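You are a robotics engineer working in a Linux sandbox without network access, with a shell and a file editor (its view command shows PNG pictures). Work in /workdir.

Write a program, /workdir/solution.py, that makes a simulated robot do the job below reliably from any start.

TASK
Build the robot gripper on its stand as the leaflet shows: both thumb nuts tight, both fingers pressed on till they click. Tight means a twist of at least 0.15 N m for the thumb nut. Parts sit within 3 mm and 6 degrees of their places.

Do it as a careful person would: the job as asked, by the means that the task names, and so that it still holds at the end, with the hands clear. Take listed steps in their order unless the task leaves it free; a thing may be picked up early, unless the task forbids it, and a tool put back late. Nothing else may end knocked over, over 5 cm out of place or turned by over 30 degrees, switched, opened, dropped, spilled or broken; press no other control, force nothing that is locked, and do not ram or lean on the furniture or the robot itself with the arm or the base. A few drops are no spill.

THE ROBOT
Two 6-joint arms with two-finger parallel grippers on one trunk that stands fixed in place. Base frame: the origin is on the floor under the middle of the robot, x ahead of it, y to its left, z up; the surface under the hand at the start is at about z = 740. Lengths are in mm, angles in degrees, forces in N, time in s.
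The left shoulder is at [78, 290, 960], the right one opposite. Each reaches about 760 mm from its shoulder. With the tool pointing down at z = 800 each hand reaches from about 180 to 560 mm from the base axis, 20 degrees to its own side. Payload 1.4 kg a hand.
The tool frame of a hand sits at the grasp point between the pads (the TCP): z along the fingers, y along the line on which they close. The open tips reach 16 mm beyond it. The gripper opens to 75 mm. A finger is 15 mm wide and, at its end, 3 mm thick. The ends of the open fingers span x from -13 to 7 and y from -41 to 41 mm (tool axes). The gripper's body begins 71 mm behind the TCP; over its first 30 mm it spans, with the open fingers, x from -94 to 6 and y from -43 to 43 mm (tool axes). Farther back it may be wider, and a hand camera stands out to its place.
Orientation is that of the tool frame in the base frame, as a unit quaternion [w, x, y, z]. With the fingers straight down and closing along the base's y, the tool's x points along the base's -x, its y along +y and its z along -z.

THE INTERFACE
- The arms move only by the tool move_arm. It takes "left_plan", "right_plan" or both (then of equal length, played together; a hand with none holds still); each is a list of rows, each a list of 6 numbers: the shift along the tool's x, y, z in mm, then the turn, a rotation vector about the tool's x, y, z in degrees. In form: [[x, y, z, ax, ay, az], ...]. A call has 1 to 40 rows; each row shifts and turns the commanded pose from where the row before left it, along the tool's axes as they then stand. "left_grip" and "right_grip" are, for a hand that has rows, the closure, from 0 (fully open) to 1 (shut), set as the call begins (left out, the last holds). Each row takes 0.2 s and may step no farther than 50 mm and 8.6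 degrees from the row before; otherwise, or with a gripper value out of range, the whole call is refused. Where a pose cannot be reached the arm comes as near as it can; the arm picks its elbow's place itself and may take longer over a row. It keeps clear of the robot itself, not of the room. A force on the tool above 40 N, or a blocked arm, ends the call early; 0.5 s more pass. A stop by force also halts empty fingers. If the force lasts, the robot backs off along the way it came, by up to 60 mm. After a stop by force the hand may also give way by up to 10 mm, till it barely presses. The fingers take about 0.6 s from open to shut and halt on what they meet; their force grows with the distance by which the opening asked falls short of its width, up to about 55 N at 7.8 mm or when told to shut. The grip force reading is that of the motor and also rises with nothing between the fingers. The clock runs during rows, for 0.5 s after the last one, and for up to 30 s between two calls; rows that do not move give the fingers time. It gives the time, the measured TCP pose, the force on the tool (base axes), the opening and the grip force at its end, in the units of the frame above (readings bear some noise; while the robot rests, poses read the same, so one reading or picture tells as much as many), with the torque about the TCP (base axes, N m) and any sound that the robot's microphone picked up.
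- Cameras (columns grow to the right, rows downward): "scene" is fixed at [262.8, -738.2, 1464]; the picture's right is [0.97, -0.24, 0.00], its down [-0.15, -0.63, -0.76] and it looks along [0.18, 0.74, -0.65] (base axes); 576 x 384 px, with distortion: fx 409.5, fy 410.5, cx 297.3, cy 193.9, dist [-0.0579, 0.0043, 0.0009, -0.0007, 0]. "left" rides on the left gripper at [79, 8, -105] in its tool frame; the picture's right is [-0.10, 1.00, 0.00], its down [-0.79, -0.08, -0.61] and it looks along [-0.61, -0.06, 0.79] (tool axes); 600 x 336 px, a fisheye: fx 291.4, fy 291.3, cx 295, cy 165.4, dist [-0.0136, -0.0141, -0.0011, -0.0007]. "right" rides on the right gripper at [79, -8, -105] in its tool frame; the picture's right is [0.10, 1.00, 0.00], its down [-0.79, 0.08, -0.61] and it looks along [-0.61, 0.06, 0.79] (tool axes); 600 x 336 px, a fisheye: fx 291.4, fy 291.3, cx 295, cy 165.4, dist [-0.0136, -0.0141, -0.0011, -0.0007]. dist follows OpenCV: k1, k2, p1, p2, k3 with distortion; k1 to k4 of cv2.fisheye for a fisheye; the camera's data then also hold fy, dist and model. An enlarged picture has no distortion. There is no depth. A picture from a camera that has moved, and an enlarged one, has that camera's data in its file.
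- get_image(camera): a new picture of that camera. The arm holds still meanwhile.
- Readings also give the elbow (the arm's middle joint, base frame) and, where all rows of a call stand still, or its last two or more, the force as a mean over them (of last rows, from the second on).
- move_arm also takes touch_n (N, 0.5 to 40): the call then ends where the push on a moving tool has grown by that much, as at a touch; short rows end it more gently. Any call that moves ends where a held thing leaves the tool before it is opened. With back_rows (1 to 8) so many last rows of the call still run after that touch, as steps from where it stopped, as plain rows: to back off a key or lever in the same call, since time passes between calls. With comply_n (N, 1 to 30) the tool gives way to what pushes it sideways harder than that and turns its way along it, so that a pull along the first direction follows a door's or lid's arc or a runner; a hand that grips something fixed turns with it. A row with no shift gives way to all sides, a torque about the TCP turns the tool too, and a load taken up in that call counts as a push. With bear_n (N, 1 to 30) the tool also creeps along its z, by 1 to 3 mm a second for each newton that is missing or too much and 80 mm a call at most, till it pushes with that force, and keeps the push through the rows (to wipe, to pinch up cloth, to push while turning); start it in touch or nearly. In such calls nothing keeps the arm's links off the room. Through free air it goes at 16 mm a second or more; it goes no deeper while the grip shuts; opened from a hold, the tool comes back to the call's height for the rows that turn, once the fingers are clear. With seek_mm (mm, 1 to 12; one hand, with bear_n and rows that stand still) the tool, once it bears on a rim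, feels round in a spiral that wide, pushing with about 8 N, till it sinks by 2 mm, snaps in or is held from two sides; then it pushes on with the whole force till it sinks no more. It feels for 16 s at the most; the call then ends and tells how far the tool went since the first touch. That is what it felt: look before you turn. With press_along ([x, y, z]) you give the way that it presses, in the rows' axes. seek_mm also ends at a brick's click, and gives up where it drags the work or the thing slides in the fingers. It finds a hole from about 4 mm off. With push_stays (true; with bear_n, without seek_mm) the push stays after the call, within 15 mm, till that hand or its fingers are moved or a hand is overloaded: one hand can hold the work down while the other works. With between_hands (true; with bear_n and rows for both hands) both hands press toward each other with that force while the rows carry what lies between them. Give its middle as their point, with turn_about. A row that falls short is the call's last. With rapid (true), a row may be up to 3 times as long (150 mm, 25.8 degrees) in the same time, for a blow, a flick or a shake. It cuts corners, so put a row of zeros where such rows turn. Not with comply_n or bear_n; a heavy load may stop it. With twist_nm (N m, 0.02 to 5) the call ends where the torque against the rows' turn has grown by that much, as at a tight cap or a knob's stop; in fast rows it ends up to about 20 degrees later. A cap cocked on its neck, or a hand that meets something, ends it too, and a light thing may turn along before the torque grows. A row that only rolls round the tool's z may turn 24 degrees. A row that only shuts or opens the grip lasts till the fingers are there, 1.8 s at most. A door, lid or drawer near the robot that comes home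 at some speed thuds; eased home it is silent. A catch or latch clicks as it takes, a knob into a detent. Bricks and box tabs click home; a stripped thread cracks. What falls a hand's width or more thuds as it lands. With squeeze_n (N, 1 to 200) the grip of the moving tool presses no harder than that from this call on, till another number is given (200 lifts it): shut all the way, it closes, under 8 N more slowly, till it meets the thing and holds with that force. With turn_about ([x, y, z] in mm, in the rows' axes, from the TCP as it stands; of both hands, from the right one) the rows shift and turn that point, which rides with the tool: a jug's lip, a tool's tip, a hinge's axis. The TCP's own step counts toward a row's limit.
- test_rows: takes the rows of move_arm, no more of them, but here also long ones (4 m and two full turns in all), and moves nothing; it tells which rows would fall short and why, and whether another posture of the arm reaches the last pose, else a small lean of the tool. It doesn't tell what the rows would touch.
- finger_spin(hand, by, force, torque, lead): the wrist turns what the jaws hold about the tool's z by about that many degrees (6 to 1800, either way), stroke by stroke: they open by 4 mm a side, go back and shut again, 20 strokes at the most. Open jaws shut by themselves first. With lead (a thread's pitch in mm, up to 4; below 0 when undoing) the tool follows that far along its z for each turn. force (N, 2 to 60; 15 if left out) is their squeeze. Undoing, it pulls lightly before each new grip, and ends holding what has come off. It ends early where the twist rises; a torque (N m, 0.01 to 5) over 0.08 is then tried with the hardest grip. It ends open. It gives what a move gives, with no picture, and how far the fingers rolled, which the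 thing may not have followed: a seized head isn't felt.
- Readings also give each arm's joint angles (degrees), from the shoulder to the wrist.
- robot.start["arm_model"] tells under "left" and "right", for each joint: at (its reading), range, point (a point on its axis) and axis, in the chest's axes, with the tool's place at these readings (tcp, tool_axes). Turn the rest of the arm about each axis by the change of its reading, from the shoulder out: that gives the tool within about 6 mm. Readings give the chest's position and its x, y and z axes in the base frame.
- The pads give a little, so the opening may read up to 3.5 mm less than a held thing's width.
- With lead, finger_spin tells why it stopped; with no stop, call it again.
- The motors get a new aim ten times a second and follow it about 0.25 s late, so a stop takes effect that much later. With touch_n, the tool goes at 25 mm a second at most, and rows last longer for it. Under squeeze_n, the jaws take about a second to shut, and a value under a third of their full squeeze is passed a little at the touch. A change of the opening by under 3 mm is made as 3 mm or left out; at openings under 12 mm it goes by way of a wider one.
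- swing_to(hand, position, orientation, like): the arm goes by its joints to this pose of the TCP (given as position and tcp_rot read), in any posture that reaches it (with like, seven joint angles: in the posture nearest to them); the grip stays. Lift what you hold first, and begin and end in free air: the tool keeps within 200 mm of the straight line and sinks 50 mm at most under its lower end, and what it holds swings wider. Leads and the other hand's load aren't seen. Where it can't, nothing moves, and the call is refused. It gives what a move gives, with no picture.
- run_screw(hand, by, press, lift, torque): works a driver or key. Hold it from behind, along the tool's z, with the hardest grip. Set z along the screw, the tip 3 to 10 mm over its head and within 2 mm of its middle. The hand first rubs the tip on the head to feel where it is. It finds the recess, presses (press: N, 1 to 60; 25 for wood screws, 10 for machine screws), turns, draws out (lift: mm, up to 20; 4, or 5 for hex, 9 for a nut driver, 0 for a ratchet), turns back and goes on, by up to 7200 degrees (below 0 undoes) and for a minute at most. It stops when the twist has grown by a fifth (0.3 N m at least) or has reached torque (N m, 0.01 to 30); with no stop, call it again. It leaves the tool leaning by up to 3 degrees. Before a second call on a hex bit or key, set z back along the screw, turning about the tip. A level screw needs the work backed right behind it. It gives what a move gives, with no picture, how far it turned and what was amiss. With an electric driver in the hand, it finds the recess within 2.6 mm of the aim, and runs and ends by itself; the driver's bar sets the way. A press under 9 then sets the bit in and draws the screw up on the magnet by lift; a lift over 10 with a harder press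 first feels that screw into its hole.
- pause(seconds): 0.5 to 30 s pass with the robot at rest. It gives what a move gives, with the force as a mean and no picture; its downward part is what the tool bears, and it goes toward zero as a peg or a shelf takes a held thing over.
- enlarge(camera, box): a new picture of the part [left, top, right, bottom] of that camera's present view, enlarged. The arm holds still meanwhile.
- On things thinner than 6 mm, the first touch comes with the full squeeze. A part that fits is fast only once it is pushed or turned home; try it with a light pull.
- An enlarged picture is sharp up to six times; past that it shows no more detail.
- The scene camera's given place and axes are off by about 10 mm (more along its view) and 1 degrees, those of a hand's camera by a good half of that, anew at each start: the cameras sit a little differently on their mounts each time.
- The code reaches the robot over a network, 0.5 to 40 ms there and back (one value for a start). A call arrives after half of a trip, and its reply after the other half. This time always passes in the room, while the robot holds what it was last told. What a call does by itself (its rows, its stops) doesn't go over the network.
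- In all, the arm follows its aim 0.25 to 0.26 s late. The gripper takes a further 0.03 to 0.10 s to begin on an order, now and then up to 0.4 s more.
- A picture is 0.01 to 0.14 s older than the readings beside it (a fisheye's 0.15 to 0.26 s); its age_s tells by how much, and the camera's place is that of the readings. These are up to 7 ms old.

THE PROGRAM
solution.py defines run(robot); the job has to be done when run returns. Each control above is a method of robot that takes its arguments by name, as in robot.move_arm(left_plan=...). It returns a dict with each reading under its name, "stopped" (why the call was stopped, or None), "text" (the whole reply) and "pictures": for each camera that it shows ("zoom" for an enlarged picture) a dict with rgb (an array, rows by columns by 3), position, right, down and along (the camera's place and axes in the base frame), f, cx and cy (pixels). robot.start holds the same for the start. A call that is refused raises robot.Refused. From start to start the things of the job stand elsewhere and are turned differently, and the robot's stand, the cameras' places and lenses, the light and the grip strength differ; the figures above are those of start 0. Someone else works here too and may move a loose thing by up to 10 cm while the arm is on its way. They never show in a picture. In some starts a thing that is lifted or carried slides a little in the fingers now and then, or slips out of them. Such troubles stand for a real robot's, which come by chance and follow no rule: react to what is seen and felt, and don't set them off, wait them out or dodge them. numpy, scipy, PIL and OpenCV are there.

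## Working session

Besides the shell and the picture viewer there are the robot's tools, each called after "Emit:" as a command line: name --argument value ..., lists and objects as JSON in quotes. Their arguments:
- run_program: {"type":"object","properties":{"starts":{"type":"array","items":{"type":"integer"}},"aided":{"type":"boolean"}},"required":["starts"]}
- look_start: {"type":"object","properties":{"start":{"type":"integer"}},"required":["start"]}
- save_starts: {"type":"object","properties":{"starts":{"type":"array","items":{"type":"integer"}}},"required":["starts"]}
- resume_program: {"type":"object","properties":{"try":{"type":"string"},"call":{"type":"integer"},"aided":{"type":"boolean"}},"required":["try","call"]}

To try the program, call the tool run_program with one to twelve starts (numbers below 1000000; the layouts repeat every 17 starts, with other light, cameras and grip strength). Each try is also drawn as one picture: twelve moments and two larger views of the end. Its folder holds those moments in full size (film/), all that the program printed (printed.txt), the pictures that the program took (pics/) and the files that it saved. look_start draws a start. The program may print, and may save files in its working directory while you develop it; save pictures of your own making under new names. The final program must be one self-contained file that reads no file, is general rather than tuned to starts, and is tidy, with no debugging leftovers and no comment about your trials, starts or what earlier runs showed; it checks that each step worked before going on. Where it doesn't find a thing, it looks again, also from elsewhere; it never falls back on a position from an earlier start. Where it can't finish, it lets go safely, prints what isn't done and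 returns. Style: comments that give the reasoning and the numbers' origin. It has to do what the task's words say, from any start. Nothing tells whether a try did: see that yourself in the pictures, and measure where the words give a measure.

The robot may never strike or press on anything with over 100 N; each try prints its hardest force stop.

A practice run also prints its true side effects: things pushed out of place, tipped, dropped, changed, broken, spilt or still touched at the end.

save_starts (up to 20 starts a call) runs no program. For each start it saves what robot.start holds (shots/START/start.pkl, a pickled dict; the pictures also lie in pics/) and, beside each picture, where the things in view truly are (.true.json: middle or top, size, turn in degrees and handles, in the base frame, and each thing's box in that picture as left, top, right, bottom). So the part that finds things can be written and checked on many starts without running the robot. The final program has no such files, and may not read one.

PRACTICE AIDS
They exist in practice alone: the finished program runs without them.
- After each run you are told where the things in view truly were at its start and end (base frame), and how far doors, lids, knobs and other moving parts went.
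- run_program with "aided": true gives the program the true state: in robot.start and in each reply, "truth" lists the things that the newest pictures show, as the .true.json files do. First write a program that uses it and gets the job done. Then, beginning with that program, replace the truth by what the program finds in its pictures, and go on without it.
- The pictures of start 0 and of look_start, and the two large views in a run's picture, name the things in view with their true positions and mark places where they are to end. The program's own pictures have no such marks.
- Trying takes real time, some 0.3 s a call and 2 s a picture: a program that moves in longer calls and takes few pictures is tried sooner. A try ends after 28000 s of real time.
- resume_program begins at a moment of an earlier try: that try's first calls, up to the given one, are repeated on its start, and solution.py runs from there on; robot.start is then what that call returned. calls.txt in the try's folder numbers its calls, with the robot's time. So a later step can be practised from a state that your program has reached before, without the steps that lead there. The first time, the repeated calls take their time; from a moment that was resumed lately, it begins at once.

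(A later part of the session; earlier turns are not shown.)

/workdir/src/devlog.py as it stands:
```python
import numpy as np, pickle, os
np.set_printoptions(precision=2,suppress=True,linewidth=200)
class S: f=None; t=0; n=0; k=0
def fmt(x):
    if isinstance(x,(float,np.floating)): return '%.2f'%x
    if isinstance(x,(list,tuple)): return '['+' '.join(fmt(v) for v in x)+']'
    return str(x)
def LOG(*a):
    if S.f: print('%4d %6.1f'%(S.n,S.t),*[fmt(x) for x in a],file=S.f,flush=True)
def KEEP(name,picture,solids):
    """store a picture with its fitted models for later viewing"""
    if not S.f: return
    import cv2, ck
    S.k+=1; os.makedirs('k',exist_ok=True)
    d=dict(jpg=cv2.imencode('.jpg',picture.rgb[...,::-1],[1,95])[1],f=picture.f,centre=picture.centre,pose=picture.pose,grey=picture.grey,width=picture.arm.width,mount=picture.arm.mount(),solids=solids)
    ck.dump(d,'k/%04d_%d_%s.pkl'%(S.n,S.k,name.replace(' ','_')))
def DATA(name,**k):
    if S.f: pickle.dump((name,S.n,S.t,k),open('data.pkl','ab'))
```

```bash
cd /workdir; cat src/a_geom.py src/b_fit.py
```

```text
import cv2
import numpy as np
from scipy.spatial import ConvexHull
from scipy.spatial.transform import Rotation

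cv2.setNumThreads(1)
from devlog import LOG, KEEP, DATA, S  # dev


# ----------------------------------------------------------------------------------------------
# Poses: 4 x 4 matrices, in mm. Small changes are six numbers: a shift (mm) and a turn (degrees).
# ----------------------------------------------------------------------------------------------

def turn(vector):
    """Rotation matrix of a rotation vector in degrees."""
    return cv2.Rodrigues(np.radians(np.asarray(vector, float)))[0]


def turn_of(matrix):
    """Rotation vector in degrees of a rotation matrix."""
    m = matrix
    v = np.array([m[2, 1] - m[1, 2], m[0, 2] - m[2, 0], m[1, 0] - m[0, 1]]) / 2
    sin, cos = np.sqrt(v @ v), (m[0, 0] + m[1, 1] + m[2, 2] - 1) / 2
    if cos < -0.9:
        return Rotation.from_matrix(m[:3, :3]).as_rotvec(degrees=True)
    return np.degrees(v * (np.arctan2(sin, cos) / sin if sin > 1e-9 else 1.0))


def rot_x(degrees):
    return turn([degrees, 0, 0])


def rot_y(degrees):
    return turn([0, degrees, 0])


def rot_z(degrees):
    return turn([0, 0, degrees])


def pose(rotation=None, place=(0, 0, 0)):
    out = np.eye(4)
    if rotation is not None:
        out[:3, :3] = rotation
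    out[:3, 3] = place
    return out


def shift(x=0.0, y=0.0, z=0.0):
    return pose(None, (x, y, z))


def inv(T):
    return pose(T[:3, :3].T, -T[:3, :3].T @ T[:3, 3])


def delta(six):
    return pose(turn(six[3:6]), six[:3])


def about(point, six):
    """A small change whose turn is about a point."""
    R = turn(six[3:6])
    return pose(R, point + six[:3] - R @ point)


def delta_of(T):
    return np.concatenate([T[:3, 3], turn_of(T)])


def apply(T, points):
    return np.asarray(points, float) @ T[:3, :3].T + T[:3, 3]


def norm(v):
    return np.sqrt(np.sum(np.square(v), axis=-1))


def unit(v):
    return v / np.maximum(norm(v), 1e-12)[..., None]


def wrap(degrees, period=360.0):
    return (degrees + period / 2) % period - period / 2


def heading(T):
    """Direction of a frame's x axis in the ground plane, in degrees."""
    return np.degrees(np.arctan2(T[1, 0], T[0, 0]))


def lean(T):
    """Angle of a frame's z axis from the upright, in degrees."""
    return np.degrees(np.arccos(np.clip(T[2, 2], -1, 1)))


# ----------------------------------------------------------------------------------------------
# Solid models: unions of convex pieces, less convex holes.
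# ----------------------------------------------------------------------------------------------

EDGE_STEP = 0.7  # mm between the points that stand for an edge


class Hull:
    """A convex piece given by its corners."""

    def __init__(self, corners, tint=None, drawn=True):
        self.corners, self.tint, self.drawn = np.array(corners, float), tint, drawn
        self.hull = ConvexHull(self.corners)
        planes = self.hull.equations
        self.planes = planes[np.unique(planes.round(5), axis=0, return_index=True)[1]]

    def depth(self, points):
        """How far points lie outside (below 0: inside)."""
        return (points @ self.planes[:, :3].T + self.planes[:, 3]).max(-1)

    def span(self, eye, rays):
        """Where the lines eye + t * ray enter and leave the piece."""
        slope = self.planes[:, :3] @ rays.T
        slope[np.abs(slope) < 1e-12] = 1e-12
        t = -(self.planes[:, :3] @ eye + self.planes[:, 3])[:, None] / slope
        return np.where(slope < 0, t, -1e9).max(0), np.where(slope > 0, t, 1e9).min(0)

    def edges(self):
        hull = self.hull
        for i, face in enumerate(hull.simplices):
            for k, j in enumerate(hull.neighbors[i]):
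                if j > i and hull.equations[i, :3] @ hull.equations[j, :3] < 0.98:
                    a, b = self.corners[np.delete(face, k)]
                    n = max(1, int(norm(b - a) / EDGE_STEP))
                    yield a + np.outer((np.arange(n) + 0.5) / n, b - a), np.tile(unit(b - a), (n, 1))

    def outline(self, eye):
        return []

    def skin(self, step):
        for a, b, c in self.corners[self.hull.simplices]:
            n = int(max(norm(b - a), norm(c - a), norm(c - b)) / step) + 1
            i, j = np.array([(i, j) for i in range(n + 1) for j in range(n + 1 - i)]).T[:, :, None] / n
            yield a + i * (b - a) + j * (c - a)


class Rod:
    """An upright cylinder, or a cone's stump where a top radius is given."""

    def __init__(self, x, y, radius, z0, z1, tint=None, top=None, drawn=True):
        self.xy, self.z0, self.z1, self.tint, self.drawn = np.array([x, y], float), z0, z1, tint, drawn
        self.r0, self.r1 = radius, radius if top is None else top
        self.corners = np.vstack([self.ring(self.r0, z0, 12)[0], self.ring(self.r1, z1, 12)[0]])

    def ring(self, radius, z, n):
        a = np.arange(n) * 2 * np.pi / n
        return (np.c_[self.xy + radius * np.c_[np.cos(a), np.sin(a)], np.full(n, z)],
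                np.c_[-np.sin(a), np.cos(a), np.zeros(n)])

    def radius(self, z):
        return self.r0 + (self.r1 - self.r0) * (z - self.z0) / (self.z1 - self.z0)

    def depth(self, points):
        z = points[..., 2]
        return np.maximum(norm(points[..., :2] - self.xy) - self.radius(z), np.maximum(self.z0 - z, z - self.z1))

    def span(self, eye, rays):
        e, flat = eye[:2] - self.xy, rays[:, :2]
        a = np.maximum((flat * flat).sum(1), 1e-12)
        mid = -(flat @ e) / a
        square = mid * mid - (e @ e - min(self.r0, self.r1) ** 2) / a
        half = np.where(square > 0, np.sqrt(np.abs(square)), -1.0)
        dz = np.where(np.abs(rays[:, 2]) < 1e-12, 1e-12, rays[:, 2])
        ta, tb = (self.z0 - eye[2]) / dz, (self.z1 - eye[2]) / dz
        return np.maximum(mid - half, np.minimum(ta, tb)), np.minimum(mid + half, np.maximum(ta, tb))

    def edges(self):
        for radius, z in ((self.r0, self.z0), (self.r1, self.z1)):
            yield self.ring(radius, z, 4 * max(3, int(np.pi * radius / EDGE_STEP / 2)))

    def outline(self, eye):
        """The two lines along which the line of sight grazes the side."""
        e = eye[:2] - self.xy
        far = norm(e)
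        if far <= self.r0 or self.r0 != self.r1:
            return []
        n = max(1, int((self.z1 - self.z0) / EDGE_STEP))
        z = self.z0 + (np.arange(n) + 0.5) * (self.z1 - self.z0) / n
        angles = np.arctan2(e[1], e[0]) + np.array([-1, 1]) * np.arccos(self.r0 / far)
        return [(np.c_[np.tile(self.xy + self.r0 * np.array([np.cos(a), np.sin(a)]), (n, 1)), z],
                 np.tile([0.0, 0.0, 1.0], (n, 1))) for a in angles]

    def skin(self, step):
        for z in np.linspace(self.z0, self.z1, int((self.z1 - self.z0) / step) + 2):
            for radius in np.arange(self.radius(z), 0, -step)[:None if z in (self.z0, self.z1) else 1]:
                yield self.ring(radius, z, int(2 * np.pi * radius / step) + 3)[0]


def block(x, y, z, tint=None, taper=0.0, drawn=True):
    """A box over the three ranges (one number: plus and minus that); taper draws its top face in."""
    (x0, x1), (y0, y1) = [(-r, r) if np.isscalar(r) else r for r in (x, y)]
    return Hull([(a, b, h) for h, d in ((z[0], 0.0), (z[1], taper))
                 for a in (x0 + d, x1 - d) for b in (y0 + d, y1 - d)], tint, drawn)


class Model:
    """The shape of a thing, with the creases and outlines that a picture would show."""

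    def __init__(self, pieces, holes=()):
        self.pieces, self.holes = list(pieces), list(holes)
        self.corners = np.vstack([p.corners for p in self.pieces])
        self.low, self.high = self.corners.min(0), self.corners.max(0)
        self.middle = (self.low + self.high) / 2
        self.radius = norm(self.corners - self.middle).max()
        self.cuts = [[h for h in self.holes if (h.corners.min(0) < p.corners.max(0)).all()
                      and (h.corners.max(0) > p.corners.min(0)).all()] for p in self.pieces]
        self._creases = self._skin = None

    def depth(self, points):
        return np.min([piece.depth(points) for piece in self.pieces], 0)

    def skin(self):
        """Points all over the surface, no more than about 3 mm apart."""
        if self._skin is None:
            points = np.vstack([p for piece in self.pieces for p in piece.skin(2.0)])
            points = points[self.depth(points) > -0.5]
            for hole in self.holes:
                points = points[hole.depth(points) > 0.01]
            outward = np.argsort(-norm(points - self.middle))
            self._skin = points[outward][np.unique(np.floor(points[outward] / 2.5), axis=0, return_index=True)[1]]
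        return self._skin

    def piece_at(self, points):
        """Index of the piece that holds each point, or -1."""
        index = np.full(points.shape[:-1], -1)
        for i, piece in enumerate(self.pieces):
            index[piece.depth(points) < 0] = i
        for hole in self.holes:
            index[hole.depth(points) < 0] = -1
        return index

    def creases(self):
        """Points and directions of the pieces' edges, less those buried or lying in a plain face."""
        if self._creases is None:
            found = [e for p in self.pieces + self.holes if p.drawn for e in p.edges()]
            points, along = (np.vstack(v) for v in zip(*found))
            side = unit(np.cross(along, [0.31, 0.57, 0.76]))
            angle = np.arange(16)[:, None, None] * np.pi / 8 + 0.01
            ring = self.piece_at(points + 0.1 * (np.cos(angle) * side + np.sin(angle) * np.cross(along, side)))
            filled = (ring >= 0).sum(0)
            names = [p.tint for p in self.pieces]
            tint = np.array([names.index(n) for n in names])[ring]
            mixed = np.where(ring >= 0, tint, -1).max(0) != np.where(ring >= 0, tint, 999).min(0)
            keep = (filled > 0) & (filled < 16) & ((filled != 8) | mixed)
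            self._creases = points[keep], along[keep]
        return self._creases

    def lines(self, eye):
        found = [self.creases()] + [o for p in self.pieces if p.drawn for o in p.outline(eye)]
        return (np.vstack(v) for v in zip(*found))

    def hit(self, eye, rays):
        """For lines eye + t * ray: t at the first solid met (inf: none), and that piece's index."""
        first, which = np.full(len(rays), np.inf), np.full(len(rays), -1)
        to = self.middle - eye
        near = np.flatnonzero((rays @ to) ** 2 > (to @ to - self.radius ** 2) * (rays * rays).sum(1))
        if len(near):
            rays, best, index = rays[near], first[near], which[near]
            gaps = {id(h): h.span(eye, rays) for h in self.holes}
            for i, (piece, cuts) in enumerate(zip(self.pieces, self.cuts)):
                enter, leave = piece.span(eye, rays)
                for hole in cuts + cuts[:-1]:
                    a, b = gaps[id(hole)]
                    enter = np.where((a <= enter) & (b > enter), b, enter)
                met = (leave > enter + 1e-4) & (enter < best) & (leave > 0)
                best[met], index[met] = enter[met], i
            first[near], which[near] = best, index
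        return first, which
from a_geom import *
from functools import cached_property


# ----------------------------------------------------------------------------------------------
# Pictures, and the fitting of models to their edges.
# ----------------------------------------------------------------------------------------------

# Brightness, strength of colour and hue (degrees) against the table's grey: the ranges that take in
# about nine tenths of the pixels of each material, in light and in shade.
ANY = (-999, 999)
TINTS = {"orange": (ANY, (0.5, 9), (-20, 12)), "brass": (ANY, (0.6, 9), (12, 30)), "wood": (ANY, (0.3, 1.7), (4, 24)),
         "green": (ANY, (0.3, 9), (28, 140)), "blue": (ANY, (0.4, 9), (155, 205)), "navy": (ANY, (0.4, 9), (155, 205)),
         "black": ((-9, -0.7), (0, 0.9), ANY), "steel": ((-1.6, 9), (0, 0.5), ANY), "slate": ((-1.8, 0), (0, 0.25), ANY),
         "cream": ((-1, 9), (0, 0.35), ANY), "bright": ((-1.2, 9), (0, 0.35), ANY), "white": ((0.25, 9), (0, 0.35), ANY),
         "glare": ((0.4, 9), ANY, ANY), "table": ((-0.75, 0.22), (0, 0.2), ANY)}


class Picture:
    """An enlarged picture, which is a plain pinhole view. Its frame: x right, y down, z along."""

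    def __init__(self, data):
        self.rgb = np.asarray(data["rgb"])
        self.f, self.centre = float(data["f"]), np.array([data["cx"], data["cy"]], float)
        self.size = np.array(self.rgb.shape[1::-1])
        self.told = camera_pose(data)
        self.grey = None  # the bare table's colour, as this camera shows it

    def pixels(self, points):
        return self.f * points[..., :2] / np.maximum(points[..., 2:], 1.0) + self.centre

    def rays(self, pixels):
        flat = (np.asarray(pixels, float) - self.centre) / self.f
        return np.concatenate([flat, np.ones(flat.shape[:-1] + (1,))], -1)

    def holds(self, pixels, margin=3):
        return ((pixels >= margin) & (pixels < self.size - 1 - margin)).all(-1)

    @cached_property
    def slopes(self):
        """Colour gradients, in units of the picture's grain. A logarithm evens out light and shade."""
        image = self.rgb.astype(np.float32)
        image = cv2.GaussianBlur(np.log(image + 0.35 * image.mean() + 4), (0, 0), 0.9)
        dx, dy = cv2.Scharr(image, -1, 1, 0) / 32, cv2.Scharr(image, -1, 0, 1) / 32
        grain = max(float(np.median(np.sqrt((dx * dx + dy * dy).sum(-1)))), 0.004)
        return dx / grain, dy / grain

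    @cached_property
    def logs(self):
        """Logarithms of brightness, of red over blue, and of green over both."""
        logs = np.log(cv2.GaussianBlur(self.rgb.astype(np.float32), (0, 0), 1.0) + 6)
        return logs @ np.array([[1, 1, 1], [3, 0, -3], [-1.5, 3, -1.5]], np.float32).T / 3

    @cached_property
    def tints(self):
        """For each tint, the pixels that could have it."""
        light, red, green = np.moveaxis(self.logs - self.grey.astype(np.float32), -1, 0)
        values = light, np.hypot(red, green), (np.degrees(np.arctan2(green, red)) + 90) % 360 - 90
        return {name: np.all([(v >= low) & (v <= high) for v, (low, high) in zip(values, ranges)], 0)
                for name, ranges in TINTS.items()}


def camera_pose(data):
    axes = np.array([data["right"], data["down"], data["along"]], float).T
    return pose(Rotation.from_matrix(axes).as_matrix(), data["position"])


def sample(image, pixels):
    pixels = pixels.astype(np.float32)
    return cv2.remap(image, pixels[..., 0], pixels[..., 1], cv2.INTER_LINEAR, borderMode=cv2.BORDER_CONSTANT)


def visible_edges(picture, model, T, others=(), spacing=5.0):
    """A model's edge points that the picture shows, about spacing pixels apart, with their normals
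    in the picture. T is the model's pose in the camera; others are (model, pose) that may hide it."""
    eye = inv(T)[:3, 3]
    points, along = model.lines(eye)
    seen = apply(T, points)
    pixels = picture.pixels(seen)
    tangent = picture.pixels(seen + EDGE_STEP * along @ T[:3, :3].T) - pixels
    length = norm(tangent)
    marks = np.floor(np.cumsum(np.minimum(length, spacing)) / spacing + 1e-6)
    keep = np.flatnonzero((np.diff(marks, prepend=0) > 0) & picture.holds(pixels) & (seen[:, 2] > 20))
    reach = 1 - 0.4 / norm(seen[keep])
    clear = model.hit(eye, points[keep] - eye)[0] > reach
    for other, where in others:
        back = inv(where)
        clear &= other.hit(back[:3, 3], seen[keep] @ back[:3, :3].T)[0] > reach
    keep = keep[clear]
    return points[keep], unit(tangent[keep])[:, ::-1] * [1, -1]


def edge_profiles(picture, pixels, normals, reach):
    """Edge strength across each model edge, from -reach to reach pixels."""
    steps = np.arange(-reach - 1, reach + 2)
    tangents = normals[:, ::-1] * [-1, 1]
    line = pixels[:, None] + steps[:, None] * normals[:, None]
    dx, dy = (sum(sample(g, line + s * tangents[:, None]) for s in (-1.7, 0, 1.7)) / 3 for g in picture.slopes)
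    nx, ny = (normals[:, i, None, None].astype(np.float32) for i in (0, 1))
    across, slant = norm(dx * nx + dy * ny), norm(dx * ny - dy * nx)
    return across, slant


def edge_marks(picture, pixels, normals, reach):
    """Candidate edges across each model edge: offsets in pixels, and a belief from 0 to 1."""
    across, slant = edge_profiles(picture, pixels, normals, reach)
    before, here, after = across[:, :-2], across[:, 1:-1], across[:, 2:]
    peak = (here > before) & (here >= after)
    offset = np.arange(-reach, reach + 1) + 0.5 * (after - before) / np.maximum(2 * here - before - after, 1e-6) * peak
    strength = np.maximum(here - 2.2 * slant[:, 1:-1] - 1.0, 0)
    belief = peak * strength / (strength + 3.0)
    best = np.argsort(-belief, 1)[:, :6]
    return np.take_along_axis(offset, best, 1), np.take_along_axis(belief, best, 1)


class Fit:
    """What fit() found: parameters, their covariance, and per term the count of visible edge points
    and the share of them that lie on an edge of the picture."""

    def __init__(self, values, covariance, counts, shares):
        self.values, self.covariance, self.counts, self.shares = values, covariance, counts, shares
        self.spread = np.sqrt(np.diag(covariance))
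        self.share = float(np.dot(counts, shares) / max(1, sum(counts)))


def fit(terms, places, spread, reaches=(14, 7, 3), spacing=5.0):
    """Fit parameters so that model edges fall on picture edges.

    terms: (picture, model, what may hide it) each; places(values) gives each term's pose in its
    camera. spread: how far each parameter is expected to lie from zero. Each edge point is drawn to
    all picture edges within its reach by a weight that narrows step by step, so that a wrong
    neighbour does not hold it."""
    spread = np.asarray(spread, float)
    values, prior = np.zeros(len(spread)), np.diag(spread ** -2.0)
    edges, moved = None, 0.0
    for reach in reaches:
        now = places(values)
        if edges is None or moved > 5:
            edges, moved = [visible_edges(*term[:2], T, term[2], spacing) for term, T in zip(terms, now)], 0.0
        counts = [len(points) for points, _ in edges]
        if not any(counts):
            return Fit(values, np.diag(spread ** 2), counts, [0.0] * len(terms))
        nudged = np.array([places(values + 1e-3 * e) for e in np.eye(len(values))])
        rows, marks = [], []
        for k, ((picture, _, _), (points, normals)) in enumerate(zip(terms, edges)):
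            if len(points):
                pixels = picture.pixels(apply(now[k], points))
                others = picture.pixels(np.swapaxes(nudged[:, k, :3, :3] @ points.T + nudged[:, k, :3, 3:], 1, 2))
                rows.append(((others - pixels) * normals).sum(-1).T / 1e-3)
                marks.append(edge_marks(picture, pixels, normals, reach))
        rows, (offsets, beliefs) = np.vstack(rows), (np.vstack(v) for v in zip(*marks))
        step = np.zeros(len(values))
        for width in np.repeat(np.geomspace(reach / 2, max(0.7, reach / 6), 4), 3):
            weight = beliefs * np.exp(-0.5 * ((offsets - (rows @ step)[:, None]) / width) ** 2)
            total = weight.sum(1)
            aim = (weight * offsets).sum(1) / np.maximum(total, 1e-9)
            # Neighbouring points err alike, so each counts as a tenth of a measurement.
            trust = 0.1 * total / (total + 0.15) / width ** 2
            information = rows.T @ (rows * trust[:, None]) + prior
            step = np.linalg.solve(information, rows.T @ (trust * aim) - prior @ values)
        values, moved = values + step, moved + np.abs(rows @ step).max()
    on_edge = np.minimum(1.5 * (beliefs * np.exp(-0.5 * ((offsets - (rows @ step)[:, None]) / 1.2) ** 2)).max(1), 1)
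    shares = [float(s.mean()) if len(s) else 0.0 for s in np.split(on_edge, np.cumsum(counts)[:-1])]
    return Fit(values, np.linalg.inv(information), counts, shares)


def best_shift(picture, solids, reach, others=(), coarse=3):
    """Slide the edges of (model, pose in the camera) pairs over the picture by up to reach pixels.
    Gives the turn about the camera that brings them to the best match, and that match from 0 to 1."""
    edges = [visible_edges(picture, model, T, [s for s in (*solids, *others) if s[1] is not T], 7.0) for model, T in solids]
    points = np.vstack([apply(T, points) for (points, _), (_, T) in zip(edges, solids)])
    normals = np.vstack([normals for _, normals in edges])
    if len(points) < 8:
        return np.eye(4), 0.0
    maps = direction_maps(picture, coarse)
    r = int(reach / coarse) + 1
    padded = np.pad(maps, ((0, 0), (r, r), (r, r)))
    cells = np.minimum((picture.pixels(points) / coarse).astype(int), np.array(maps.shape[:0:-1]) - 1)
    bins = np.round(np.arctan2(normals[:, 1], normals[:, 0]) / np.pi * len(maps)).astype(int) % len(maps)
    total = np.zeros((2 * r + 1, 2 * r + 1), np.float32)
    for (u, v), b in zip(cells, bins):
        total += padded[b, v:v + 2 * r + 1, u:u + 2 * r + 1]
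    v, u = np.unravel_index(total.argmax(), total.shape)
    middle = points.mean(0)
    a, b = unit(middle), unit(picture.rays(picture.pixels(middle) + coarse * np.array([u - r, v - r])))
    return pose(turn(np.degrees(np.cross(a, b)))), float(total.max() / len(points))


def direction_maps(picture, coarse, count=12):
    """For each of count directions, a shrunk map of where the picture has edges that face that way."""
    cache = picture.__dict__.setdefault("_maps", {})
    if coarse not in cache:
        dx, dy = picture.slopes
        xx, yy, xy = (cv2.blur((a * b).sum(-1), (3, 3)) for a, b in ((dx, dx), (dy, dy), (dx, dy)))
        strength = np.maximum(np.sqrt(np.hypot(xx - yy, 2 * xy)) - 2.0, 0)
        strength /= strength + 3.0
        angle = np.arctan2(2 * xy, xx - yy) / 2
        maps = []
        for k in range(count):
            one = strength * np.maximum(np.cos(2 * (angle - k * np.pi / count)), 0) ** 6
            one = cv2.dilate(one, np.ones((coarse, coarse), np.uint8))[coarse // 2::coarse, coarse // 2::coarse]
            maps.append(cv2.GaussianBlur(one, (0, 0), 0.6))
        cache[coarse] = np.array(maps)
    return cache[coarse]
```

```bash
cd /workdir; cat src/c_chain.py src/d_shapes.py
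```

```text
from b_fit import *
from copy import copy


# ----------------------------------------------------------------------------------------------
# The arm's kinematics. Joint angles are six numbers in degrees; arrays of them are taken as well.
# ----------------------------------------------------------------------------------------------

JOINTS = [0, 1, 3, 4, 5, 6]  # of the seven angles in a reading, the third belongs to no joint


def spin(axis, degrees):
    """Rotation matrices about the x, y or z axis (0, 1, 2) for an array of angles."""
    a = np.radians(degrees)
    out = np.zeros(np.shape(a) + (3, 3))
    i, j = (axis + 1) % 3, (axis + 2) % 3
    out[..., axis, axis] = 1
    out[..., i, i] = out[..., j, j] = np.cos(a)
    out[..., j, i] = np.sin(a)
    out[..., i, j] = -out[..., j, i]
    return out


def poses(rotations, places):
    out = np.zeros(np.broadcast_shapes(rotations.shape[:-2], np.shape(places)[:-1]) + (4, 4))
    out[..., :3, :3], out[..., :3, 3], out[..., 3, 3] = rotations, places, 1
    return out


class Chain:
    """An upright swivel, three parallel hinges, and two wrist axes that meet in a point. The
    lengths are taken from the robot's own arm model."""

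    def __init__(self, model, chest):
        point, axis = np.array(model["point"], float)[JOINTS] + chest, np.array(model["axis"], float)[JOINTS]
        at = np.array(model["at"], float)[JOINTS]
        self.limits = np.array(model["range"], float)[JOINTS]
        self.sign = np.sign(axis[0, 2])  # the left arm mirrors the right one
        self.foot = np.r_[point[0, :2], point[1, 2]]
        self.shoulder = norm(point[1] - self.foot)
        self.upper, self.fore = norm(point[2] - point[1]), norm(point[3] - point[2])
        self.crank = at[1] + at[2] - np.degrees(np.arccos((point[3, 2] - point[2, 2]) / self.fore))
        wrist = point[4] + axis[4] * (axis[4] @ (point[5] - point[4]))
        self.neck = norm(wrist - point[3])
        self.hand = np.array(model["tool_axes"], float) @ (np.array(model["tcp"]) + chest - wrist)
        self.tilt = np.eye(3)

    def moved(self, T):
        chain = copy(self)
        chain.foot, chain.tilt = apply(T, self.foot), T[:3, :3] @ self.tilt
        return chain

    def as_built(self, offset, tilt):
        """The same arm with its foot shifted and tilted, and with the lengths that pictures bear out."""
        chain = self.moved(about(self.foot, np.r_[offset, tilt, 0]))
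        chain.upper, chain.fore, chain.neck = self.upper - 0.3, self.fore - 0.44, self.neck + 0.14
        chain.hand = self.hand + [-0.6, 0.2, -2.2]
        return chain

    def links(self, q):
        """Places of shoulder, elbow, wrist hinge and wrist point, and the rotations after joints 1, 4, 5, 6."""
        q = np.asarray(q, float)
        swivel = self.tilt @ spin(2, self.sign * q[..., 0])
        pitches = np.cumsum(q[..., 1:4], -1) - [0, self.crank, 0]
        places = [self.foot + self.shoulder * swivel[..., 0]]
        for k, length in enumerate((self.upper, self.fore, self.neck)):
            a = np.radians(pitches[..., k, None])
            places.append(places[-1] + length * (np.sin(a) * swivel[..., 0] + np.cos(a) * swivel[..., 2]))
        pitched = swivel @ spin(1, pitches[..., 2])
        nodded = pitched @ spin(0, self.sign * (q[..., 4] - 90))
        return places, (swivel, pitched, nodded, nodded @ spin(2, self.sign * q[..., 5]))

    def tool(self, q):
        places, turns = self.links(q)
        return poses(turns[3], places[3] + turns[3] @ self.hand)

    def jacobian(self, q, point=None):
        """Shift (mm) of the TCP or another point and turn (degrees), in base axes, for each degree of each joint."""
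        places, turns = self.links(q)
        axes = np.array([self.sign * turns[0][:, 2]] + [turns[0][:, 1]] * 3
                        + [self.sign * turns[1][:, 0], self.sign * turns[2][:, 2]])
        point = places[3] + turns[3] @ self.hand if point is None else point
        arms = point - np.array([self.foot] + places + places[3:])
        return np.vstack([np.radians(np.cross(axes, arms)).T, axes.T])

    def joints(self, T):
        """Joint angles, elbow up, for tool poses; NaN where the arm is too short."""
        R = self.tilt.T @ T[..., :3, :3]
        wrist = (T[..., :3, 3] - self.foot) @ self.tilt - R @ self.hand
        azimuth = np.degrees(np.arctan2(wrist[..., 1], wrist[..., 0]))
        R = spin(2, -azimuth) @ R
        nod = -np.degrees(np.arcsin(np.clip(R[..., 1, 2], -1, 1)))
        pitch = np.degrees(np.arctan2(R[..., 0, 2], R[..., 2, 2])) % 360
        roll = np.degrees(np.arctan2(R[..., 1, 0], R[..., 1, 1]))
        r = norm(wrist[..., :2]) - self.shoulder - self.neck * np.sin(np.radians(pitch))
        z = wrist[..., 2] - self.neck * np.cos(np.radians(pitch))
        cos = (r * r + z * z - self.upper ** 2 - self.fore ** 2) / (2 * self.upper * self.fore)
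        bend = np.arccos(np.where(np.abs(cos) <= 1, cos, np.nan))
        rise = np.degrees(np.arctan2(r, z) - np.arctan2(self.fore * np.sin(bend), self.upper + self.fore * cos))
        elbow = np.degrees(bend) + self.crank
        return np.stack([self.sign * azimuth, rise, elbow, pitch - rise - elbow,
                         90 + self.sign * nod, self.sign * roll], -1)

    def margin(self, q):
        """Degrees to the nearest joint limit, or to a stretched elbow; far below zero out of reach."""
        low = np.maximum(self.limits[:, 0], [-np.inf, -np.inf, self.crank + 15, -np.inf, -np.inf, -np.inf])
        return np.nan_to_num(np.minimum(q - low, self.limits[:, 1] - q).min(-1), nan=-999.0)
from c_chain import *
from functools import lru_cache


# ----------------------------------------------------------------------------------------------
# The kit. All sizes are in mm and were measured by fitting these shapes to enlarged pictures.
# A part's frame has its origin in the middle of its underside, as it sits in the finished gripper.
# The stand's frame: x to the robot's right, y away from the robot, z up.
# ----------------------------------------------------------------------------------------------

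STUDS = (-61.0, 61.0)
FEET = 2.0  # the stand's plate, and with it its frame, lies this high over the table

STAND = Model(
    [block(74.8, 44.8, (0, 5.8), "navy"), Rod(0, 0, 25.5, 5.8, 27, "steel"),
     block(71.9, 27.9, (27, 33.9), "steel"), block(68.4, 24.45, (33.9, 36.1), "steel"),
     block(68.4, 24.45, (36.1, 37.6), "steel", taper=1.6),
     Rod(0, 0, 19, 37.6, 47.6, "steel"), Rod(32, 0, 10.85, 37.6, 45.4, "black"),
     block((-36.17, -27.83), 20.4, (37.6, 48.3), "black"),
     block(11.55, (-69.55, -46.45), (30.2, 44.2), "steel"), block(11.55, (-69.55, -25), (26.45, 30.2), "steel")]
    + [Rod(x, y, 4.7, 5.8, 9.1, "steel") for x in (-64, 64) for y in (-35, 35)]
    + [rod for x in STUDS for rod in (Rod(x, 0, 2.91, 37.6, 102.7, "steel"), Rod(x, 0, 2.91, 102.7, 113.9, "bright"),
                                      Rod(x, 0, 2.91, 113.9, 115.3, "bright", top=1.95))],
    [Rod(0, 0, 15.5, 37.6, 47.6), Rod(32, 0, 8.5, 37.6, 45.4), block((-33.55, -30.45), 17.6, (37.6, 48.3)),
     block(7.8, (-65.8, -50.2), (30.2, 44.2))])

# The wooden holder of board and mast, with the board's slot at its origin; the cover's wooden rest.
HOLDER = Model([block((-20.4, 70.5), 26.2, (0, 5), "wood"), block(6.8, 24.3, (5, 17.6), "wood"),
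                block((37.9, 64.1), 13.1, (5, 17.6), "wood")])
REST = Model([block(55, 25, (0, 4), "wood", drawn=False)]
             + [block(x, 25, (4, 18), "wood", drawn=False) for x in ((-55, -45), (45, 55))])

# The leaflet: an A3 card that leans back by 30 degrees over a foot. Its origin is at its lower edge.
EASEL = Hull([(x, y, z) for x in (-210, 210) for y, z in ((0, 0), (0, 3), (148, 260), (185, 0))])


class Kind:
    """A kind of part.

    period: it looks and fits the same after this turn about its z axis (0: it is round).
    grips: (axis on which the jaws close, width, point between their tips, how poor a hold it is).
    rests: the ways it can lie on the table, as rotations.
    key: the tint by which it stands out in a picture; "grey" ones do so only by their edges.
    """

    def __init__(self, name, count, key, model, period, grips, rests, pattern=None):
        self.name, self.count, self.key, self.model, self.period, self.grips = name, count, key, model, period, grips
        self.mass = 0.02
        self.members = [(self, model, np.eye(4))]  # what is found when this shape is
        self.pattern = pattern or period or 360.0  # the turn after which its picture repeats
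        self.turns = np.array([pose(rot_z(a)) for a in np.arange(0, 360, period or 15.0)])
        self.rests = [pose(R, (0, 0, -(model.skin() @ R.T)[:, 2].min())) for R in rests]


X, Y, Z = np.eye(3)
UP, OVER = np.eye(3), rot_x(180)

MOTOR = Kind("motor", 1, "black", Model(
    [Rod(0, 0, 15, 0, 30.6, "steel"), Rod(0, 0, 15, 30.6, 42.3, "black"), Rod(0, 0, 3, 42.3, 56.8, "steel"),
     Rod(0, 0, 3, 56.8, 58, "steel", top=2)]),
    0, [(Y, 30, (0, 0, 31), 0), (Y, 30, (0, 0, 23), 1)], [UP, rot_y(90)])

CAPACITOR = Kind("capacitor", 1, "blue", Model([Rod(0, 0, 8, 0, 29.6, "blue"), Rod(0, 0, 6.5, 29, 29.7, "bright")]),
                 0, [(Y, 16, (0, 0, 21), 0), (Y, 16, (0, 0, 25), 2)], [UP, rot_y(90), OVER])

BOARD = Kind("driver board", 1, "green", Model([block(1.05, 17, (0, 36), "green"), block(3.95, 9, (15.6, 30.4), "black")]),
             180, [(X, 8, (0, 0, 25), 0), (X, 8, (0, 0, 30), 1), (Y, 34, (0, 0, 27), 1)], [rot_y(90), rot_y(90) @ rot_y(10)])

SHELL = Kind("shell", 1, "grey", Model([block(72, 28, (0, 46), "cream")], [block(69, 25, (-1, 47))]),
             180, [(Y, 56, (0, 0, 34), 0), (Y, 56, (-20, 0, 36), 2), (Y, 56, (20, 0, 36), 2), (Z, 46, (0, 16, 23), 3),
                   (X, 3, (70.5, 0, 36), 4), (X, 3, (-70.5, 0, 36), 4)],
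             [UP, rot_x(90)])

DECK = Kind("deck", 1, "grey", Model(
    [block(72, 28, (0, 6), "slate"), block(72, (24.7, 28), (6, 16.6), "slate"), block(72, (-28, -24.7), (6, 16.6), "slate"),
     block((24, 72), 10.9, (6, 16.6), "slate"), block((-72, -24), 10.9, (6, 16.6), "slate")],
    [Rod(x, 0, 3.55, 0, 16.6) for x in STUDS] + [Rod(0, 0, 4.9, 0, 6)]),
    180, [(Y, 56, (0, 0, 11.5), 0), (Z, 16.6, (0, 22, 8.3), 3), (Z, 16.6, (0, -22, 8.3), 3)],
    [UP, OVER, rot_x(90)])

PINION = Kind("pinion", 1, "brass", Model(
    [Rod(0, 0, 11.1, 0, 9, "brass"), Rod(0, 0, 7, 9, 20, "brass")]
    + [Hull(apply(pose(rot_z(a)), [(r, s * w, z) for r, w in ((10.8, 1.27), (13.75, 0.6)) for s in (-1, 1) for z in (0, 9)]),
            "brass") for a in range(0, 360, 18)], [Rod(0, 0, 3.33, 0, 20)]),
    0, [(Y, 14, (0, 0, 19.5), 0), (Y, 14, (0, 0, 21.5), 2)], [UP, OVER, rot_y(90), rot_y(110)], pattern=18.0)

RACK = Kind("rack", 2, "grey", Model(
    [block(41, (-6.25, 3.8), (0, 10), "steel"), block((-13.5, 2.5), (-4.5, 3.3), (10, 22), "steel"),
     block((-11.4, 0.4), (-4.5, 3.3), (22, 32.8), "steel"), block((-11.4, 0.4), (-4.5, 3.3), (32.8, 34), "steel", taper=1.2)]
    + [Hull([(x + s * w, y, z) for y, w in ((3.5, 1.5), (6.4, 0.5)) for s in (-1, 1) for z in (0, 10)], "steel")
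       for x in -35 + 3.92 * np.arange(20)]),
    360, [(Y, 8, (-5.5, -0.6, 21), 0), (X, 16, (-5.5, -0.6, 20.5), 0.5), (Y, 8, (-5.5, -0.6, 28), 1), (Z, 10, (12, -1, 5), 3)],
    [UP, rot_x(90), rot_x(-95)])

COVER = Kind("cover", 1, "grey", Model(
    [block(72, 28, (0, 5.8), "steel")],
    [Rod(x, 0, 3.6, 0, 5.8) for x in STUDS] + [Rod(0, 0, 8.4, 0, 5.8), block((1, 51), (13.2, 23.6), (0, 5.8)),
                                               block((-51, -1), (-23.6, -13.2), (0, 5.8))]),
    180, [(Y, 56, (0, 0, 4), 0), (Z, 5.8, (-14, 20, 2.9), 3), (Z, 5.8, (14, -20, 2.9), 3)],
    [UP, OVER])

NUT = Kind("thumb nut", 2, "brass", Model([Rod(0, 0, 7, 0, 7, "brass"), Rod(0, 0, 10.9, 7, 18, "brass")], [Rod(0, 0, 3.28, 0, 18)]),
           0, [(Y, 22, (0, 0, 12), 0)], [UP, OVER, rot_y(90), rot_y(60)])

FINGER = Kind("finger", 2, "orange", Model(
    [block(8.9, 18, (0, 18), "orange"), block(4.55, (0.55, 16.6), (18, 66), "orange")],
    [block(6.3, (-14.5, -5.8), (0, 13))]),
    360, [(Y, 16, (0, 8.6, 34), 0), (Y, 16, (0, 8.6, 50), 1), (Y, 36, (0, 0, 11), 1), (X, 9, (0, 8.6, 50), 1),
          (X, 9, (0, 8.6, 32), 1), (X, 18, (0, 0, 11), 0), (Z, 66, (0, 8.6, 33), 3), (Y, 16, (0, 8.6, 60), 3)],
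    [rot_y(95.5), rot_y(-95.5), UP, rot_x(-91.5), rot_x(111)])

PAD = Kind("finger pad", 2, "black", Model([block(8, 11.5, (0, 26), "black")], [block(4.9, 8.4, (0, 20))]),
           180, [(X, 16, (0, 0, 16), 0), (Y, 23, (0, 0, 16), 0), (X, 16, (0, 0, 13), 1), (Y, 23, (0, 0, 13), 1)],
           [UP, OVER, rot_y(90), rot_x(90)])

MAST = Kind("mast", 1, "grey", Model([block(7, 7, (0, 60), "steel")]),
            90, [(Y, 14, (0, 0, 48), 0), (Y, 14, (0, 0, 54), 1), (Y, 14, (0, 0, 36), 1)], [UP, rot_y(90)])

CAMERA = Kind("camera", 1, "black", Model(
    [block(21, 12, (0, 23), "black")] + [Rod(x, 0, 6.5, 23, 24, "bright") for x in (-12, 12)],
    [block(7.5, 7.5, (0, 14))]),
    180, [(Y, 24, (0, 0, 14), 0), (X, 42, (0, 0, 14), 0), (Y, 24, (0, 0, 11.5), 1), (X, 42, (0, 0, 11.5), 1)],
    [UP, OVER, rot_x(90), rot_y(90)])

# Masses in kg, from the arm's sag under the heavier parts; the others weigh too little to matter.
MOTOR.mass, SHELL.mass, DECK.mass, COVER.mass = 0.12, 0.06, 0.18, 0.11

KINDS = [MOTOR, CAPACITOR, BOARD, SHELL, DECK, PINION, RACK, COVER, NUT, FINGER, PAD, MAST, CAMERA]

# Board, mast and cover are laid out on wooden fixtures, and are looked for together with these.
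HELD_UP = [(BOARD, BOARD.model, shift(0, 0, 5.7)), (MAST, MAST.model, shift(51, 0, 5.7))]
FULL_HOLDER = Kind("holder", 0, "wood", Model(HOLDER.pieces + [
    Hull(apply(T, piece.corners), piece.tint) for _, model, T in HELD_UP for piece in model.pieces]), 360, [], [UP])
FULL_HOLDER.members = HELD_UP + [(None, HOLDER, np.eye(4))]
FULL_REST = Kind("rest", 0, "grey", COVER.model, 180, [], [])
FULL_REST.rests, FULL_REST.members = [shift(0, 0, 18)], [(COVER, COVER.model, np.eye(4)), (None, REST, shift(0, 0, -18))]

HOLDER_SET, REST_SET = {HOLDER, BOARD.model, MAST.model}, {REST, COVER.model}

# How the kit is laid out: the fingers lie on a side and all else stands upright.
LAID_OUT = [(kind, kind.rests[:2 if kind is FINGER else 1]) for kind in KINDS + [FULL_HOLDER, FULL_REST]
            if kind not in (BOARD, MAST, COVER)]
ANY_WAY = ([(kind, kind.rests) for kind in KINDS + [FULL_HOLDER, FULL_REST]]
           + [(BOARD, [shift(0, 0, 5.7)]), (MAST, [shift(0, 0, 5.7)])])


# ----------------------------------------------------------------------------------------------
# The robot's hand, in the tool frame, measured in the same way from the other hand's camera.
# ----------------------------------------------------------------------------------------------

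OPEN = 75.0
PINCH = np.array([0.5, 0.0, 9.0])  # the middle of the jaws' last 14 mm, where they hold a small part

# Sections through a jaw: z, the x of its slanted back edge, its inner face at front and back, its
# outer face. The last three count from the tips' inner faces.
JAW_SECTIONS = [(16, -5.45, 0, -0.3, 2.8), (-10.7, -30, 1.88, 0.94, 7.5), (-47, -60.9, 4.43, 2.69, 22.8),
                (-53, -94, 4.8, 2.5, 23), (-60, -94, 4.8, 2.5, 23)]


def jaw_pieces(width, sides=(-1, 1)):
    rings = [[(6.5, front, z), (back, rear, z), (6.5, outer, z), (back, outer, z)]
             for z, back, front, rear, outer in JAW_SECTIONS]
    return [Hull([(x, s * (width / 2 + y), z) for x, y, z in a + b], "jaw", drawn=k < 2)
            for s in sides for k, (a, b) in enumerate(zip(rings, rings[1:]))]


ONE_JAW = Model(jaw_pieces(0, sides=(1,)))
PALM = Model([block((-88, 2), 45, (-76, -54), drawn=False), block((-90, -15), 29, (-200, -76), drawn=False)])
CAMERA_BOOM = Model([block((70, 104), 25, (-131, -96)), block((-15, 70), 12, (-118, -102))])


@lru_cache(maxsize=64)
def hand_model(width):
    """The hand as a picture shows it, at an opening in mm."""
    return Model(jaw_pieces(width) + PALM.pieces)
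```

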